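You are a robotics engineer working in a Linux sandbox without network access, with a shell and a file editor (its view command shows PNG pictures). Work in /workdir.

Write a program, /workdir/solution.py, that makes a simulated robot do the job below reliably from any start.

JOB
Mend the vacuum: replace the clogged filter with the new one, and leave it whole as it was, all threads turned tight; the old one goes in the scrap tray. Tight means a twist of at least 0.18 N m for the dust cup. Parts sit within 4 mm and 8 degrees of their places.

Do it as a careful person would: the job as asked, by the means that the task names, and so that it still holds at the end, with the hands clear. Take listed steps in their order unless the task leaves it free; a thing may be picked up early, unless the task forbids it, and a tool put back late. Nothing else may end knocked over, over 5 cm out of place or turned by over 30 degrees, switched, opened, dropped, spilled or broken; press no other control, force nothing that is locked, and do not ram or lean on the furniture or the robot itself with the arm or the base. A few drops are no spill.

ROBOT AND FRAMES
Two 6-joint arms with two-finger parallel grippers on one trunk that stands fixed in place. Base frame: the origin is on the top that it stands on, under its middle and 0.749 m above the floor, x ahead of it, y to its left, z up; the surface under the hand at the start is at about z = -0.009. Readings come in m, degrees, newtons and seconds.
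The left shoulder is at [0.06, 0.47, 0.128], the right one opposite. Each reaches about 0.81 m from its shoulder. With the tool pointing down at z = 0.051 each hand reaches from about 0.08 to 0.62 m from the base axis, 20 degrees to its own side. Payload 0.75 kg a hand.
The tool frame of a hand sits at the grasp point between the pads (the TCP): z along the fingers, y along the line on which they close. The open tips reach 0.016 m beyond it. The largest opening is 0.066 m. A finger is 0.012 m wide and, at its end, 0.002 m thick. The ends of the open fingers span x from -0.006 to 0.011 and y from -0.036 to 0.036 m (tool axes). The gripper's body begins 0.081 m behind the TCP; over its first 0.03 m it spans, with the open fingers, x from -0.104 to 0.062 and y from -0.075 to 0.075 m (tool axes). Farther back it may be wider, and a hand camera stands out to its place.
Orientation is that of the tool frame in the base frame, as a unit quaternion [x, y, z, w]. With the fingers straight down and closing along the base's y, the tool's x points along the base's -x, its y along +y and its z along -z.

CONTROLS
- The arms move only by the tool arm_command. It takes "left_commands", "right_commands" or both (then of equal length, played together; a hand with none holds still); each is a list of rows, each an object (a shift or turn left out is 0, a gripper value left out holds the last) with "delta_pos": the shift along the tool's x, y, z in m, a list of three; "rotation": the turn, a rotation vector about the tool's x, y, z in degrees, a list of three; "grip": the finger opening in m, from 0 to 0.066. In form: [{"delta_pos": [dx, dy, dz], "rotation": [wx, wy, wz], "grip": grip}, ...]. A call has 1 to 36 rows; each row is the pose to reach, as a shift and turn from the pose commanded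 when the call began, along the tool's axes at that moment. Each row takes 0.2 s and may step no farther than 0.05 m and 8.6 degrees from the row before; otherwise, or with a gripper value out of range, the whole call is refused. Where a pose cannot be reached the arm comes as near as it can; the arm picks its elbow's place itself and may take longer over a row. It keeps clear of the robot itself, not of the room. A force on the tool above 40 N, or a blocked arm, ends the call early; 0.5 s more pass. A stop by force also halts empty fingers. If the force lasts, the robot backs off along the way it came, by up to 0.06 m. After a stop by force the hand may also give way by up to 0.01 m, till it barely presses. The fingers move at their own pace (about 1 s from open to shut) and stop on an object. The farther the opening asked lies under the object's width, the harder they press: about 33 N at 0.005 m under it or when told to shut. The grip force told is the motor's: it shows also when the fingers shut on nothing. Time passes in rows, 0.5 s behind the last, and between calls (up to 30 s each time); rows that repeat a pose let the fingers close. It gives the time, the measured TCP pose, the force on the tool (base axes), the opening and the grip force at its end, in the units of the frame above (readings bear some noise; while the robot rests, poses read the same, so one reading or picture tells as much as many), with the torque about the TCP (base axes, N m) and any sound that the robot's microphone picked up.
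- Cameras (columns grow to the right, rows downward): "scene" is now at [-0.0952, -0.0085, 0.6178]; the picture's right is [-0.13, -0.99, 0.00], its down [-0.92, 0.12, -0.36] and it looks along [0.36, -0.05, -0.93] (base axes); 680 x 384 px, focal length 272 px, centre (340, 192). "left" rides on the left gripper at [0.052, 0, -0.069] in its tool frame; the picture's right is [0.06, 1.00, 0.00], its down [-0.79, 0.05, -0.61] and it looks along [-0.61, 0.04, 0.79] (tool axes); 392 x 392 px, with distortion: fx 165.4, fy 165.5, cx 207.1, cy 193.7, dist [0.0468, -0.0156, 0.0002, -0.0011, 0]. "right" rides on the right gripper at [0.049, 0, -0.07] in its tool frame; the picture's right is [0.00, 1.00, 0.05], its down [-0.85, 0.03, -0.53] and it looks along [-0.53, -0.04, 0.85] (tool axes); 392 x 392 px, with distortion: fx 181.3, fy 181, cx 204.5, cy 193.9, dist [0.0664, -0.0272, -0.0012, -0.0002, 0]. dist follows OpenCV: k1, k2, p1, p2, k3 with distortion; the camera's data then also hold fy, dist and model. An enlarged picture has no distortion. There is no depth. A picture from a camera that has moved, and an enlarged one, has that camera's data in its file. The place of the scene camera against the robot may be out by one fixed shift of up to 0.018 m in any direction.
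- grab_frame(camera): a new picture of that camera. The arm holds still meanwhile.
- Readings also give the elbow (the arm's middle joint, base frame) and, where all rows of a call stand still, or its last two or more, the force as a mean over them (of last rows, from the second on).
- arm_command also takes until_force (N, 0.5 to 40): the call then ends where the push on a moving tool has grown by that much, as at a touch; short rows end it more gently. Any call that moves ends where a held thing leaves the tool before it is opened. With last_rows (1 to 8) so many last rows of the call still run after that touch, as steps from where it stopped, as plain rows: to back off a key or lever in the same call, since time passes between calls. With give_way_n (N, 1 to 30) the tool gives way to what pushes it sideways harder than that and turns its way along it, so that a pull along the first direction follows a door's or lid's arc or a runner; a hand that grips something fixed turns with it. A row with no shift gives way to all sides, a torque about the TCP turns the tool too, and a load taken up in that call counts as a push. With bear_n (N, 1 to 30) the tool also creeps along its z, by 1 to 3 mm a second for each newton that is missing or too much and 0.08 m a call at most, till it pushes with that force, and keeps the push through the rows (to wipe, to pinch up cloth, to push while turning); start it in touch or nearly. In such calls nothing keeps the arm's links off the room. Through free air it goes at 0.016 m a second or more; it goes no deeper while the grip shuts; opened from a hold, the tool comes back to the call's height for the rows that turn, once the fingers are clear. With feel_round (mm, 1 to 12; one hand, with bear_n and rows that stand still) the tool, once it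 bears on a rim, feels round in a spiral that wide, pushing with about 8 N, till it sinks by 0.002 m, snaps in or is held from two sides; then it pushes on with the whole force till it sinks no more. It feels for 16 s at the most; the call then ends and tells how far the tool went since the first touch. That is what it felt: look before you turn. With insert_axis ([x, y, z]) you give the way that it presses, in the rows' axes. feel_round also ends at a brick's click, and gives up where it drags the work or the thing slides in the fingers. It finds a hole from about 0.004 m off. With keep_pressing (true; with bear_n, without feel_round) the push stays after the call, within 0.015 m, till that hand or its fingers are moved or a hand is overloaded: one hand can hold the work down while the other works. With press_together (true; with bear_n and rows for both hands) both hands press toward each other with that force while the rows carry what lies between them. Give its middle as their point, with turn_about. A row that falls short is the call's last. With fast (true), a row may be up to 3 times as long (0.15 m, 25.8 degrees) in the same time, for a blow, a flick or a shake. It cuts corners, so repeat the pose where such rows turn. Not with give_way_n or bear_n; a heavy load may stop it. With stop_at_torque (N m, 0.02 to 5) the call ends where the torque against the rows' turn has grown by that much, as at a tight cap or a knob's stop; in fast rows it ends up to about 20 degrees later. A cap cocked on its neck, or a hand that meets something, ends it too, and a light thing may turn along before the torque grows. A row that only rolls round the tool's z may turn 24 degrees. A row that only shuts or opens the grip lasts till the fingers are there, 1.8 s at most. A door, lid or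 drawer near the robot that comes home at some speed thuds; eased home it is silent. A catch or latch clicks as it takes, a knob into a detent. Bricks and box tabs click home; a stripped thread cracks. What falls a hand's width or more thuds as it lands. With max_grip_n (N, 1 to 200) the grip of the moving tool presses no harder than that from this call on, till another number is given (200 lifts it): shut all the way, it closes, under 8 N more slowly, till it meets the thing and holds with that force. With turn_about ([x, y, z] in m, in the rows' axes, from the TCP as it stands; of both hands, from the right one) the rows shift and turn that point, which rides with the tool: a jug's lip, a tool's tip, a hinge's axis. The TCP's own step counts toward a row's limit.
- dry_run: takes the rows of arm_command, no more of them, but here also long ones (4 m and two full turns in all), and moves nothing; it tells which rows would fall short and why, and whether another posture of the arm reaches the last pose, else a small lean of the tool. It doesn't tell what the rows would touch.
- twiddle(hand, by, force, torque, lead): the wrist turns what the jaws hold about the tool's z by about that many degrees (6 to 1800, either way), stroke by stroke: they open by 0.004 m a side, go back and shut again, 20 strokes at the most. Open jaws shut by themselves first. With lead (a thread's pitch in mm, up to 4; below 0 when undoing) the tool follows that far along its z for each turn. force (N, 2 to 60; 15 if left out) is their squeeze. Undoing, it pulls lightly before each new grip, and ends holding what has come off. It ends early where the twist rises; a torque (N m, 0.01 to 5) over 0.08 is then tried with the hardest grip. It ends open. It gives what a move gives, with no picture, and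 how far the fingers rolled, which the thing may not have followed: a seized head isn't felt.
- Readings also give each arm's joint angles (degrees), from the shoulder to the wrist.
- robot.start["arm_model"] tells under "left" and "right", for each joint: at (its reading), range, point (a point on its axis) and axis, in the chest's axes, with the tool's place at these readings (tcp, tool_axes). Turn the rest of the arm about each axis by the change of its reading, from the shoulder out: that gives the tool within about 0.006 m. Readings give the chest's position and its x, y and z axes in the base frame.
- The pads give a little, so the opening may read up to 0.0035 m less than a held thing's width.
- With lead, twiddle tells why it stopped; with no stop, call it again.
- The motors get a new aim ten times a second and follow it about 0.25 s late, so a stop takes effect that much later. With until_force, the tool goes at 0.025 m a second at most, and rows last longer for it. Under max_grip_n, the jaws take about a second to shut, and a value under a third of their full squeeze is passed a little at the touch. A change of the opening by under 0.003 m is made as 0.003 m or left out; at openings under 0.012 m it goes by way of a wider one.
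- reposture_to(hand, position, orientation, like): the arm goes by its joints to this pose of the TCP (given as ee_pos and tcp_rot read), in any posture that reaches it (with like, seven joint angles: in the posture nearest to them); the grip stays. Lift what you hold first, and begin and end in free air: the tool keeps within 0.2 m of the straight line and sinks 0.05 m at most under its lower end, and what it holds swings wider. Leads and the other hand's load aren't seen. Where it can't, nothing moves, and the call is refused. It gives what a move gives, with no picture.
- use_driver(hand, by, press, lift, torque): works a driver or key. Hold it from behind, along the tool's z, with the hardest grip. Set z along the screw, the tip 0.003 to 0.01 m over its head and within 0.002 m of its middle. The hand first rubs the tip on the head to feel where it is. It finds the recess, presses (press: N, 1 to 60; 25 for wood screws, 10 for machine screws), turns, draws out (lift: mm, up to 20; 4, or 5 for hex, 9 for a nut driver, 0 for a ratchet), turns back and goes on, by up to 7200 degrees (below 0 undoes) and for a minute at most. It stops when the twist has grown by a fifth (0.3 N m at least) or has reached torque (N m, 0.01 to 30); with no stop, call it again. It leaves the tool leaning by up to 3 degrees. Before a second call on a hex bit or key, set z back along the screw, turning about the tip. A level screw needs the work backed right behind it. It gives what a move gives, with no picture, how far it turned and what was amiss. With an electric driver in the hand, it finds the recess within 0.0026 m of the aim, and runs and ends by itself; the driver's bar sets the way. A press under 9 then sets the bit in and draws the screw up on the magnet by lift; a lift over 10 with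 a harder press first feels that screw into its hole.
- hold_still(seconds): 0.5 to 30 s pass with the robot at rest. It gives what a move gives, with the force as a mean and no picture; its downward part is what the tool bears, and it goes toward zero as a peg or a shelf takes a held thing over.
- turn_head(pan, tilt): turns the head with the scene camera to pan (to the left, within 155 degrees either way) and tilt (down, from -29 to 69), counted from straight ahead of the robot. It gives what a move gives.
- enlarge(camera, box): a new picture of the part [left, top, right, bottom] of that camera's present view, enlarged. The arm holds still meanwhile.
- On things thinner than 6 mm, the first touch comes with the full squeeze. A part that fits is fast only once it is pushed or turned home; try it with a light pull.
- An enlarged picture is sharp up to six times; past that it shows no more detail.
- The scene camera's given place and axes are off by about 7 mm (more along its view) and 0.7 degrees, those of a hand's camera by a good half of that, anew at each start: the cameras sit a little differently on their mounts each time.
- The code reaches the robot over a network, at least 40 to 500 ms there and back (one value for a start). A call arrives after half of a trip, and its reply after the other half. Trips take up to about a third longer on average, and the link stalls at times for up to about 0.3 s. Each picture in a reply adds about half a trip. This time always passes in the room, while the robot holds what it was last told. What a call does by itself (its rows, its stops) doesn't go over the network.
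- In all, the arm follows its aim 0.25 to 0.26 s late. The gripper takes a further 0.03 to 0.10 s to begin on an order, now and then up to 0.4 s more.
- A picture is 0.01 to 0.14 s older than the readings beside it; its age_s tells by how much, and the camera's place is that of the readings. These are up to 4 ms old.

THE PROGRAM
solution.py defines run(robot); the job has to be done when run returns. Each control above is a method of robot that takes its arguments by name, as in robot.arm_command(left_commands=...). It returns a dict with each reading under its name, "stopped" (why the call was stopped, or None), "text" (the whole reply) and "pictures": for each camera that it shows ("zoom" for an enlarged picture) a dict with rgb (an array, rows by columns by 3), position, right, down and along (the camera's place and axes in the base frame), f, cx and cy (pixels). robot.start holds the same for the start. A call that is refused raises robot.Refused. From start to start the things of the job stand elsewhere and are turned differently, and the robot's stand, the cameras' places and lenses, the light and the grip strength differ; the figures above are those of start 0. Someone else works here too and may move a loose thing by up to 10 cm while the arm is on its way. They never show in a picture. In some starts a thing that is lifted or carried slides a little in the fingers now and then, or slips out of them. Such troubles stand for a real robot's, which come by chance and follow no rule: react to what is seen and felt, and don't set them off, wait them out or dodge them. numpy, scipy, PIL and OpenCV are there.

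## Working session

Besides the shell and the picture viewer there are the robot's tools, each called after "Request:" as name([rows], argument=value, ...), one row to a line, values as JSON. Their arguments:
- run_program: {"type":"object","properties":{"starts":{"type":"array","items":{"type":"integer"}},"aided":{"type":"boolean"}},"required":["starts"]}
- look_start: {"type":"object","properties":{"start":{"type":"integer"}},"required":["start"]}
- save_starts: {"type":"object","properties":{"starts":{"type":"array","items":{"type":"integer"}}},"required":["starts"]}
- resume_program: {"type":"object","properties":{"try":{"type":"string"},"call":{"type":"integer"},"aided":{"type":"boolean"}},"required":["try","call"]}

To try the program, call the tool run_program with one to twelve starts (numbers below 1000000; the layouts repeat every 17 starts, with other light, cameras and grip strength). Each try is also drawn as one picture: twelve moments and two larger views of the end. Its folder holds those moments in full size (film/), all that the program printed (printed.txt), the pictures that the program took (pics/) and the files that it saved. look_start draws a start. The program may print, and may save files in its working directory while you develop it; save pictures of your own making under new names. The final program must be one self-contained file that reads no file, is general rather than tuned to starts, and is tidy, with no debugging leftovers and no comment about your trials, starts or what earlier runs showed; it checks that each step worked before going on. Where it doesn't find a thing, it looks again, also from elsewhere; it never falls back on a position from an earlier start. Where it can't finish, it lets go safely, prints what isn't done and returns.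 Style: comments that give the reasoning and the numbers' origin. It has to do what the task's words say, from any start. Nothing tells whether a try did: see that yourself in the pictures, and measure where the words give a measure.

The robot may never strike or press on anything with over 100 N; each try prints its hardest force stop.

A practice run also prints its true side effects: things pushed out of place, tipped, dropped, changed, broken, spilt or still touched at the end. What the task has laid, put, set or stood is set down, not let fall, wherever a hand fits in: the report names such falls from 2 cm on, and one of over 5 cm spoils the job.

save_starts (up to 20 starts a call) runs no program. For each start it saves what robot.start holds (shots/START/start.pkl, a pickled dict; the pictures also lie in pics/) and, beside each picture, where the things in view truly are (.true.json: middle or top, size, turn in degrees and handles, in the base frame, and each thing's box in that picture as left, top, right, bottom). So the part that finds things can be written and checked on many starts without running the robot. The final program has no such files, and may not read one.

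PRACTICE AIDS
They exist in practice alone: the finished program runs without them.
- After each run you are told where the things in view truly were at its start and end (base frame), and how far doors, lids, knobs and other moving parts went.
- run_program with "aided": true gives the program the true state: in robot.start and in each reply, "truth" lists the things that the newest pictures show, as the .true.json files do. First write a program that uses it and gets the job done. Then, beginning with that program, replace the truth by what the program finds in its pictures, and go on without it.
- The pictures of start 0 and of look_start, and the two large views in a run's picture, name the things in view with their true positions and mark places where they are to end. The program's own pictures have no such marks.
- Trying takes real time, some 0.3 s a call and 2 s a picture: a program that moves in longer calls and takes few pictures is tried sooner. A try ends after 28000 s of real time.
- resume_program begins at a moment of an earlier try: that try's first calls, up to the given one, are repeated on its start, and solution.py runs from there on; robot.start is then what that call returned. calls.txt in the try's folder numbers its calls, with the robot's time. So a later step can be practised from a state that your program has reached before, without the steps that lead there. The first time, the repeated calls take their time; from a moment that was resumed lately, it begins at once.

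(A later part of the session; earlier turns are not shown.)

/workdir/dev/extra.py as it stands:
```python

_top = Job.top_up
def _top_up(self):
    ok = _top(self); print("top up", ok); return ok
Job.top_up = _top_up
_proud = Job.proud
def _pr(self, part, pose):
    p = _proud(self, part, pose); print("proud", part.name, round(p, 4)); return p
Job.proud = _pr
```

```bash
cd /workdir; ls; wc -l src/*.py; cat build.sh; ls runs | tail -20
```

```text
build.sh
dev
mont.py
pics
runs
shots
solution.py
src
start0
   119 src/a_geometry.py
   401 src/b_vision.py
   365 src/c_arm.py
   203 src/d_bench.py
   273 src/e_plan.py
   590 src/f_job.py
  1951 total
#!/bin/bash
# ./build.sh [dev [extra.py]]
cd /workdir
cat src/*.py > solution.py
if [ "$1" = dev ]; then cat $2 dev/spy.py >> solution.py; fi
python3 -c "import ast;ast.parse(open('solution.py').read())" && wc -l solution.py
038_start325
038_start326
038_start327
038_start328
038_start329
039_start318
039_start324
040_start324
041_start324
042_start105
042_start108
042_start318
042_start324
043_start105
043_start106
043_start108
044_start110
044_start115
044_start85
044_start96
```

```bash
cd /workdir; cat src/a_geometry.py src/b_*.py
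```

```text
"""Replace the clogged filter of a hand vacuum with a two-armed robot.

One hand (the holder) grips the vacuum's body from the side. The other (the
worker) comes from above: it unscrews the dust cup, lifts out the cage and the
clogged filter, fits the new filter, the cage and the cup, and screws the cup
tight. The old filter is then stood in the scrap tray. A vacuum that had to be
moved so that both hands reach it is put back where it stood.

All parts are solids of revolution, so they are located by fitting their
outlines to the edges in a picture. The arms are soft and their readings are
some millimetres and degrees off, so every grasp and every insertion is aimed
with that hand's own camera from close by.

Units are metres and degrees, in the base frame, unless a comment says otherwise.
"""
from collections import namedtuple
from functools import cached_property

import cv2
import numpy as np
from scipy.spatial.transform import Rotation


class Trouble(Exception):
    """A step did not work."""


# ---------------------------------------------------------------- geometry

LEFT, UP = np.eye(3)[1:]
FINGERS_DOWN = np.diag([-1.0, 1.0, -1.0])

# The arm's dimensions, taken from the joint axes in robot.start["arm_model"].
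SHOULDER = {"left": np.array([0.06, 0.47, 0.128]), "right": np.array([0.06, -0.47, 0.128])}
UPPER_ARM, FOREARM, HAND = 0.30585, 0.3, 0.19975
ELBOW_CRANK = 11.228
JOINT_SIGNS = {"left": np.array([-1, 1, 1, -1, 1, -1]), "right": np.ones(6)}

# Where a part is: the middle of its lower end, and the direction to its top.
Pose = namedtuple("Pose", "foot axis")


def length(v):
    return np.linalg.norm(v, axis=-1)


def unit(v):
    return v / np.maximum(length(v), 1e-12)[..., None]


def angle_between(a, b):
    return np.degrees(np.arctan2(length(np.cross(a, b)), a @ b))


def about(axis, degrees):
    """Rotation matrix (or an array of them) about a unit axis."""
    angle = np.radians(np.asarray(degrees, float))[..., None, None]
    skew = np.cross(np.eye(3), axis)
    return np.eye(3) + np.sin(angle) * skew + (1 - np.cos(angle)) * (skew @ skew)


def rotation_vector(frame):
    return np.degrees(Rotation.from_matrix(frame).as_rotvec())


def swing(a, b):
    """The smallest rotation that takes direction a to direction b."""
    return about(unit(np.cross(a, b)), angle_between(a, b))


def heading(v):
    return np.degrees(np.arctan2(v[..., 1], v[..., 0]))


def stands(pose):
    return pose.axis[2] > 0.7


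def settled(pose):
    """What a pose comes to on the table: a part that stands at all stands upright."""
    return Pose(pose.foot, UP) if stands(pose) else pose


def tool_frame(yaw, lean=0.0):
    """Fingers down and closing across the heading yaw, then leant to point along it."""
    return about(UP, yaw) @ about(LEFT, -np.asarray(lean)) @ FINGERS_DOWN


def linkage(side, q):
    """TCP, tool frame, wrist and elbow for joint angles q (or an array of them)."""
    q = np.moveaxis(q, -1, 0)
    waist = about(UP, q[0])
    elbow = SHOULDER[side] + UPPER_ARM * (waist @ about(LEFT, q[1] + ELBOW_CRANK))[..., 2]
    forearm = waist @ about(LEFT, q[1] + q[2])
    wrist = elbow + FOREARM * forearm[..., 2]
    frame = forearm @ about(UP, q[3]) @ about(LEFT, q[4]) @ about(UP, q[5])
    return wrist + HAND * frame[..., 2], frame, wrist, elbow


def joint_angles(side, tcp, frame):
    """The inverse of linkage, with the elbow up and the forearm rolled by under 90 degrees."""
    wrist = tcp - HAND * frame[..., 2] - SHOULDER[side]
    span = np.clip(length(wrist), 0.02, UPPER_ARM + FOREARM - 1e-4)
    waist = heading(wrist)
    slope = np.degrees(np.arctan2(length(wrist[..., :2]), wrist[..., 2]))

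    def corner(near, far):
        return np.degrees(np.arccos((near ** 2 + span ** 2 - far ** 2) / (2 * near * span)))

    shoulder = slope - corner(UPPER_ARM, FOREARM) - ELBOW_CRANK
    forearm = slope + corner(FOREARM, UPPER_ARM)
    rest = about(LEFT, -forearm) @ about(UP, -waist) @ frame
    roll = heading(rest[..., 2] * np.where(rest[..., :1, 2] < 0, -1, 1))
    rest = about(UP, -roll) @ rest
    pitch = np.degrees(np.arctan2(rest[..., 0, 2], rest[..., 2, 2]))
    twist = np.degrees(np.arctan2(rest[..., 1, 0], rest[..., 1, 1]))
    return np.stack([waist, shoulder, forearm - shoulder, roll, pitch, twist], -1)


# ---------------------------------------------------------------- the parts

class Shape:
    """A solid of revolution, in millimetres at its nominal size, z up from its foot.

    profile: (radius, z) along its outside.  rings: (radius, z) of circles that
    show as edges.  walls: (radius, from z, to z) of cylinders whose silhouette
    shows.  paint: (colour, radius, z) of circles on its surface.  contrast: how
    well its edges show, compared with those of a matt thing.  dips: the angles
    below level at which it can lie once it has fallen over.
    """

    def __init__(self, profile, rings, walls, paint, contrast=1.0, dips=()):
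        self.profile, self.rings, self.walls, self.paint = profile, rings, walls, paint
        self.contrast, self.dips = contrast, dips
        self.radius, self.height = np.max(profile, axis=0)

    def radius_at(self, z):
        radii, heights = np.transpose(self.profile)
        return np.interp(z, heights, radii, -np.inf, -np.inf)

    def under(self, top, z, loose=False):
        """This shape with another one seated at height z. A loose one may sit off centre, so it only hides."""
        heights = np.arange(0, z + top.height + 0.1, 0.5)
        profile = np.c_[np.maximum(self.radius_at(heights), top.radius_at(heights - z)), heights]
        if loose:
            return Shape(profile, self.rings, self.walls, self.paint)
        return Shape(profile, self.rings + [(r, h + z) for r, h in top.rings],
                     self.walls + [(r, a + z, b + z) for r, a, b in top.walls],
                     self.paint + [(colour, r, h + z) for colour, r, h in top.paint])


# Fitted to hand camera pictures from many sides. One scale factor for all of them is found at run time.
BODY = Shape(profile=[(25, 0), (25.8, 1), (25.8, 79), (25, 80), (21.8, 80.1), (21.8, 92)],
             rings=[(25.7, 0.7), (25.5, 80), (21.8, 80.1), (21.8, 91.9), (16.2, 91.9)],
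             walls=[(25.8, 4, 77)],
             paint=[("teal", 25.8, 50), ("teal", 25.8, 65)])
CUP = Shape(profile=[(25.3, 0), (25.3, 60), (25.8, 60.3), (25.8, 64), (7.4, 78), (7.4, 91), (9, 92), (9, 102)],
            rings=[(25.55, 0), (25.2, 14.7), (25.8, 60.3), (25.7, 64.1), (7.8, 77.9), (9.3, 101.3)],
            walls=[(25.7, 1, 14), (25.5, 16, 60), (7.5, 80, 88)],
            paint=[("grey", 17, 70.8), ("yellow", 3, 99)],
            dips=(0, 24))  # on its wall, or on its shoulder and its brush
CAGE = Shape(profile=[(19.1, 0), (19.1, 40), (15, 42), (5, 43)],
             rings=[(18.95, 0), (19.1, 18.7), (19.1, 21.7), (19.1, 39.3)],
             walls=[(19, 2, 38)],
             paint=[("grey", 8, 42)],
             contrast=0.85,
             dips=(0,))
FILTER = Shape(profile=[(16, 0), (16, 8), (15.4, 8.5), (15.4, 43.4), (13.9, 45)],
               rings=[(16, 0), (15.5, 41), (15.5, 43.4), (13.9, 45)],
               walls=[(16, 1, 8), (15.4, 12, 40)],
               paint=[("orange", 16, 4), ("grey", 6, 42)],
               dips=(0,))
VACUUM = BODY.under(CUP, 80)


# ---------------------------------------------------------------- seeing

# A fitted pose, and the share of the outline that lies on edges of the picture.
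# Shadows and dull edges leave a right fit with a support of about 0.6 to 0.9. So the limits
# for believing a fit lie between 0.45 and 0.7: the less is known beforehand, the higher.
Fit = namedtuple("Fit", "pose support")


class View:
    """A picture without distortion, and the camera that took it."""

    def __init__(self, picture, eye, axes):
        self.rgb = np.asarray(picture["rgb"], np.float32)
        self.eye, self.axes = eye, axes
        self.focal = picture["f"]
        self.centre = np.array([picture["cx"], picture["cy"]]) - 0.5
        self.size = np.array(self.rgb.shape[1::-1])
        # The square root evens out the grain and brings out edges between dark things.
        self.tones = cv2.GaussianBlur(16 * np.sqrt(self.rgb + 8), (0, 0), 1.0)

    def pixel(self, points):
        local = (points - self.eye) @ self.axes.T
        return self.centre + self.focal * local[..., :2] / np.maximum(local[..., 2:], 1e-3)

    def on_level(self, pixels, z):
        """Where the rays through these pixels meet the level z."""
        rays = (pixels - self.centre) / self.focal @ self.axes[:2] + self.axes[2]
        return self.eye + rays * (z - self.eye[2]) / np.minimum(rays[..., 2:], -1e-3)

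    def shows(self, pixels):
        return ((pixels > 3) & (pixels < self.size - 4)).all(-1)

    def pick(self, layer, points):
        """A layer's values where these points show, and 0 outside the picture."""
        pixels = self.pixel(points)
        column, row = np.moveaxis(np.clip(np.rint(pixels), 0, self.size - 1).astype(int), -1, 0)
        return layer[row, column] * self.shows(pixels)

    def box(self, points, radius):
        """The square of the picture that holds balls round these points, for enlarging."""
        pixels = self.pixel(points)
        margins = self.focal * radius / np.maximum((points - self.eye) @ self.axes[2], 0.03)[:, None]
        low, high = (pixels - margins).min(0), (pixels + margins).max(0)
        half = min((high - low).max() / 2, self.size.min() / 2 - 1)
        middle = np.clip((low + high) / 2, half, self.size - 1 - half)
        return [int(edge) + int(2 * half) * far for far in (0, 1) for edge in middle - half]

    @cached_property
    def colours(self):
        """A mask for each colour, by hue and saturation. The limits are wide because light and colour cast vary."""
        hsv = cv2.cvtColor(cv2.GaussianBlur(self.rgb / 255, (0, 0), 0.8), cv2.COLOR_RGB2HSV)
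        hue, saturation, value = np.moveaxis(hsv, 2, 0)
        masks = {name: (abs((hue - middle + 180) % 360 - 180) < width) & (saturation > least) & (value > 0.07)
                 for name, middle, width, least in (("teal", 183, 27, 0.4), ("yellow", 45, 27, 0.2),
                                                    ("orange", 20, 28, 0.3), ("red", 0, 32, 0.33))}
        return masks | {"grey": saturation < 0.35}

    @cached_property
    def oddness(self):
        """How much each pixel differs from its wider surroundings (0..1)."""
        surroundings = cv2.medianBlur(np.minimum(self.tones, 255).astype(np.uint8), 61)
        power = length(self.tones - surroundings) ** 2
        return power / (power + 20 ** 2)

    @cached_property
    def grain(self):
        """Edge directions as complex numbers: twice the angle, and a size that levels off at 1."""
        dx, dy = (cv2.Sobel(self.tones, -1, *order) / 8 for order in ((1, 0), (0, 1)))
        power = (dx * dx + dy * dy).sum(2) + 6
        parts = np.dstack([(dx * dx - dy * dy).sum(2) / power, 2 * (dx * dy).sum(2) / power])
        return cv2.GaussianBlur(parts, (0, 0), 2) @ np.array([1, 1j], np.complex64)

    def trace(self, points, tangents):
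        """Pixels of points on a curve, and the curve's normals in the picture."""
        pixels = self.pixel(points)
        along = unit(self.pixel(points + 1e-4 * tangents) - pixels)
        return pixels, along[..., ::-1] * [-1, 1]

    def nearest_edges(self, pixels, normals, reach):
        """For each pixel, how far along its normal the likeliest edge lies, and a weight 0..1."""
        steps = np.arange(-reach - 2, reach + 3)
        lines = pixels[:, None] + normals[:, None] * steps[:, None]
        sideways = (normals[:, ::-1] * [1, -1])[:, None]
        tones = np.mean([sample(self.tones, lines + shift * sideways) for shift in (-3, -1.5, 0, 1.5, 3)], 0)
        slope = length(tones[:, 2:] - tones[:, :-2]) / 2
        before, here, after, steps = slope[:, :-2], slope[:, 1:-1], slope[:, 2:], steps[2:-2]
        peak = (here >= before) & (here >= after)
        merit = peak * here / (here + 4) * np.exp(-(steps / reach) ** 2)
        best = np.arange(len(pixels)), merit.argmax(1)
        before, here, after = before[best], here[best], after[best]
        fraction = np.clip(0.5 * (before - after) / np.minimum(before - 2 * here + after, -1e-6), -0.5, 0.5)
        return steps[best[1]] + fraction, peak[best] * here ** 2 / (here ** 2 + 4) * self.shows(pixels)


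def camera_of(picture):
    """The given place of a picture's camera, and its axes (as rows) made square."""
    u, _, vt = np.linalg.svd(np.array([picture["right"], picture["down"], picture["along"]], float))
    return np.array(picture["position"], float), u @ vt


def sample(image, pixels):
    """The image's values at a 2-D array of pixels."""
    return cv2.remap(image, pixels.astype(np.float32), None, cv2.INTER_LINEAR, borderMode=cv2.BORDER_REPLICATE)


def blobs(mask, least):
    """The pixels of each patch in a mask, the largest patch first."""
    _, labels, stats, _ = cv2.connectedComponentsWithStats(mask.astype(np.uint8))
    order = 1 + np.argsort(-stats[1:, cv2.CC_STAT_AREA])
    return [np.argwhere(labels == i)[:, ::-1].astype(float) for i in order if stats[i, cv2.CC_STAT_AREA] >= least]


def lattice(*ticks):
    return np.stack(np.meshgrid(*ticks, indexing="ij"), -1).reshape(-1, len(ticks))


def spread(reach, step):
    """Even steps to both sides of 0."""
    count = int(np.ceil(reach / step))
    return np.arange(-count, count + 1) * step


def edge_match(view, points, tangents, shifts):
    """For each shift of a curve, how well it runs along the picture's edges (-1..1)."""
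    normals = view.trace(points, tangents)[1] @ [1, -1j]
    return (view.pick(view.grain, points + shifts[:, None]) * normals ** 2).real.mean(1)


def robust_step(slopes, gaps, weights, reach, stiffness, rest):
    """Least squares for slopes @ step = gaps that ignores outliers and is drawn toward rest.

    Neighbouring samples of an edge share their errors, so ten count as one.
    """
    step = np.zeros(len(rest))
    noise = max(0.5, reach / 4)
    for slack in (2, 2, 1, 1, 1, 1):
        trust = weights / (1 + ((gaps - slopes @ step) / (slack * noise)) ** 2) ** 2 / (10 * noise ** 2)
        step = np.linalg.solve(slopes.T @ (slopes * trust[:, None]) + np.diag(stiffness),
                               slopes.T @ (trust * gaps) + stiffness * rest)
    return step, np.mean(weights * (abs(gaps - slopes @ step) < 1.2))


def straight_edges(segments, spacing):
    """Points and tangents along straight segments, short of their corners."""
    points, tangents = [], []
    for a, b in np.asarray(segments, float):
        count = int(length(b - a) / spacing)
        points += list(np.linspace(a, b, count + 2)[1:-1])
        tangents += [unit(b - a)] * count
    return np.array(points), np.array(tangents)


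def true_camera(sights, reach, skew):
    """Correct a camera's given place and axes by known edges of the robot itself.

    sights: (view, points, tangents) for each picture, all from the same place.
    The camera may be off by reach and by skew degrees. Gives eye, axes and support.
    """
    view, points, _ = sights[0]
    eye, axes = view.eye, view.axes

    def seen_as(points, error):
        return eye + Rotation.from_rotvec(error[3:]).apply(points - eye - error[:3])

    step = 3 * np.median((points - eye) @ axes[2]) / view.focal
    shifts = lattice(spread(reach, step), spread(reach, step), spread(reach * 0.6, 2 * step)) @ axes
    match = sum(edge_match(v, p, t, -shifts) for v, p, t in sights)
    error = np.r_[shifts[match.argmax()], 0, 0, 0]
    stiffness = np.repeat([reach, np.radians(skew)], 3) ** -2
    for window in (10, 7, 5, 4, 3, 3):
        slopes, edges = [], []
        for view, points, tangents in sights:
            pixels, normals = view.trace(seen_as(points, error), tangents)
            edges.append(view.nearest_edges(pixels, normals, window))
            nudged = [view.pixel(seen_as(points, error + 1e-5 * e)) for e in np.eye(6)]
            slopes.append(((nudged - pixels) * normals).sum(-1) / 1e-5)
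        change, support = robust_step(np.hstack(slopes).T, *np.hstack(edges), window, stiffness, -error)
        error = error + change
    return eye + error[:3], axes @ Rotation.from_rotvec(error[3:]).as_matrix(), support


class Part:
    """A shape at its true size, with the means to find it in a picture.

    grasp_mm: how far above its foot it is gripped.  seat_mm: how far above the body's foot its own sits.
    """

    def __init__(self, name, shape, grasp_mm, seat_mm=0):
        self.name, self.shape, self.grasp_mm, self.seat_mm = name, shape, grasp_mm, seat_mm
        self.scale = 1.0
        self.pose = None  # on the table; None while it is held, built in or lost

    @property
    def mm(self):
        return self.scale * 1e-3

    @property
    def radius(self):
        return self.shape.radius * self.mm

    @property
    def height(self):
        return self.shape.height * self.mm

    def ends(self, pose):
        return np.array([pose.foot, pose.foot + pose.axis * self.height])

    def levels(self, pose):
        """The heights of the lowest and highest points of each circle of its profile."""
        radii, z = np.maximum(self.shape.profile, 0).T * self.mm
        return pose.foot[2] + z * pose.axis[2] + np.outer([-1, 1], radii) * length(pose.axis[:2])

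    def bottom(self, pose):
        return self.levels(pose).min()

    def top(self, pose):
        return self.levels(pose).max()

    def grasp_point(self, pose):
        """Where the TCP goes: on its axis, but at least 0.02 m up, so that the fingertips clear the table."""
        point = pose.foot + pose.axis * self.grasp_mm * self.mm
        return np.r_[point[:2], max(point[2], self.bottom(pose) + 0.02)]

    def resting(self, place, axis):
        """The pose with this axis that has its middle over a place and its lowest point level with it."""
        foot = -axis * self.height / 2
        return Pose(place + foot - UP * self.bottom(Pose(foot, axis)), axis)

    def hides(self, pose, eye, points, swell=-0.3):
        """Which points lie behind this part, swollen by so many millimetres."""
        steps = np.geomspace(1.5, 250, 70)[:, None]
        rays = ((points - pose.foot) / self.mm)[:, None] + unit(eye - points)[:, None] * steps
        z = rays @ pose.axis
        return (length(rays - z[..., None] * pose.axis) < self.shape.radius_at(z) + swell).any(1)

    def curve(self, pose, eye, marks):
        """Points and tangents of marks: rows of radius, z, angle from the eye's side, silhouette side."""
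        radius, z, angle, edge = marks.T[..., None]
        toward = np.cross(np.cross(pose.axis, eye - pose.foot), pose.axis)
        grazing = np.arccos(np.minimum(radius * self.mm / (length(toward)[..., None] + 1e-9), 1))
        angle = angle + edge * grazing
        near, across = unit(toward), np.cross(pose.axis, unit(toward))
        points = pose.foot + self.mm * (z * pose.axis + radius * (np.cos(angle) * near + np.sin(angle) * across))
        return points, np.where(edge != 0, edge * pose.axis, np.cos(angle) * across - np.sin(angle) * near)

    def outline(self, view, pose, screens=(), count=300):
        """Marks, evenly spaced in the picture, on the edges that neither the part nor the screens hide.

        A screen is a thing that can tell what it hides, with its pose.
        """
        marks = [(r, z, angle, 0) for r, z in self.shape.rings
                 for angle in np.linspace(-np.pi, np.pi, int(2 * np.pi * r), endpoint=False)]
        marks += [(r, z, 0, edge) for r, low, high in self.shape.walls for edge in (-1, 1) for z in range(low, high)]
        marks = np.array(marks)
        points, tangents = self.curve(pose, view.eye, marks)
        spans = length(view.pixel(points + 1e-4 * tangents) - view.pixel(points)) * view.shows(view.pixel(points))
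        picked = np.diff(np.floor(1.5 * count * np.cumsum(spans) / (spans.sum() + 1e-9)), prepend=0) > 0
        marks, points = marks[picked], points[picked]
        seen = ~self.hides(pose, view.eye, points)
        for screen, screen_pose in screens:
            seen &= ~screen.hides(screen_pose, view.eye, points, swell=0.7)
        return marks[seen]

    def search(self, view, pose, reach, depth, screens=()):
        """The shift of a pose that matches best: by reach across the line of sight, by depth along it."""
        marks = self.outline(view, pose, screens, count=120)
        if len(marks) < 10:
            return Fit(pose, -1.0)
        points, tangents = self.curve(pose, view.eye, marks)
        sight = points.mean(0) - view.eye
        step = max(2.5 * (sight @ view.axes[2]) / view.focal, reach / 25)
        across = unit(np.cross(sight, view.axes[1]))
        shifts = lattice(spread(reach, step), spread(reach, step), spread(depth, 0.03 * length(sight)))
        shifts = shifts @ [across, np.cross(unit(sight), across), unit(sight)]
        if reach > 0.015:  # so wide a search may meet other round things
            colour = self.colour_match(view, pose.foot + shifts, pose.axis)
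            shifts = shifts[colour >= colour.max() - 0.5]
        match = edge_match(view, points, tangents, shifts)
        return Fit(Pose(pose.foot + shifts[match.argmax()], pose.axis), match.max())

    def refine(self, view, pose, tilt, slack, screens=(), windows=(10, 7, 5, 4, 3, 3, 2)):
        """Pull the outline onto edges within ever narrower windows (pixels). The pose may be off by tilt and slack."""
        across = unit(np.cross(pose.axis, view.eye - pose.foot))
        sideways = np.array([across, np.cross(pose.axis, across)])

        def moved(change):
            axis = unit(pose.axis + change[3:] @ sideways)
            return Pose(pose.foot + change[:3] + (pose.axis - axis) * self.height / 2, axis)

        change = np.zeros(5)
        stiffness = np.array([slack] * 3 + [np.radians(tilt)] * 2) ** -2
        for window in windows:
            marks = self.outline(view, moved(change), screens)
            if len(marks) < 20:
                return Fit(pose, 0.0)
            pixels, normals = view.trace(*self.curve(moved(change), view.eye, marks))
            nudged = [view.pixel(self.curve(moved(change + 1e-5 * e), view.eye, marks)[0]) for e in np.eye(5)]
            slopes = ((nudged - pixels) * normals).sum(-1).T / 1e-5
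            step, support = robust_step(slopes, *view.nearest_edges(pixels, normals, window), window,
                                        stiffness, -change)
            change = change + step
        return Fit(moved(change), support / self.shape.contrast)

    def best_fit(self, view, seeds, reach, tilt, depth, screens):
        """The best fit near any of the seed poses, or None if the part is not there."""
        guesses = sorted((self.search(view, seed, reach, depth, screens) for seed in seeds),
                         key=lambda guess: -guess.support)
        fit = max((self.refine(view, guess.pose, tilt, max(reach, depth), screens) for guess in guesses[:4]),
                  key=lambda fit: fit.support)
        return fit if fit.support > 0.45 else None

    def locate(self, view, pose, reach, tilt, depth=None, screens=()):
        """The part's fit near a pose that may be off by reach, tilt and depth, or None if it is not there."""
        across = unit(np.cross(pose.axis, view.eye - pose.foot))
        step = 0.007 / self.height  # radians; what is left between such steps, refine takes up
        leans = lattice(*[spread(max(np.radians(tilt) - step / 2, 0), step)] * 2)
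        seeds = [Pose(pose.foot + (pose.axis - axis) * self.grasp_mm * self.mm, axis)
                 for axis in unit(pose.axis + leans @ [across, np.cross(pose.axis, across)])]
        return self.best_fit(view, seeds, reach, tilt, reach if depth is None else depth, screens)

    def locate_fallen(self, view, place, reach, depth):
        """The part's fit as it lies, turned any way, near a place, or None if it is not there."""
        seeds = [self.resting(place, about(UP, yaw) @ about(LEFT, 90 + dip) @ UP)
                 for yaw, dip in lattice(np.arange(0, 360, 10), self.shape.dips)]
        fit = self.best_fit(view, seeds, reach, 5, depth, ())
        if not fit:
            return None
        # Its outline may fit nearly as well end for end, so the colours have a say.
        flipped = self.refine(view, Pose(self.ends(fit.pose)[1], -fit.pose.axis), 5, 0.005)
        return max(fit, flipped, key=lambda fit: fit.support + 0.2 * self.colour_share(view, fit.pose))

    def colour_share(self, view, pose):
        return self.colour_match(view, pose.foot[None], pose.axis)[0]

    def colour_match(self, view, feet, axis):
        """For each of these places, the share of right colour, of the colour that does worst."""
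        shares = [np.ones(len(feet))]
        for colour in {entry[0] for entry in self.shape.paint}:
            marks = np.array([(r, z, angle, 0) for name, r, z in self.shape.paint if name == colour
                              for angle in np.linspace(-0.9, 0.9, 5)])
            points, _ = self.curve(Pose(feet[:, None], axis), view.eye, marks)
            shares.append(view.pick(view.colours[colour], points).mean(1))
        return np.min(shares, 0)
```

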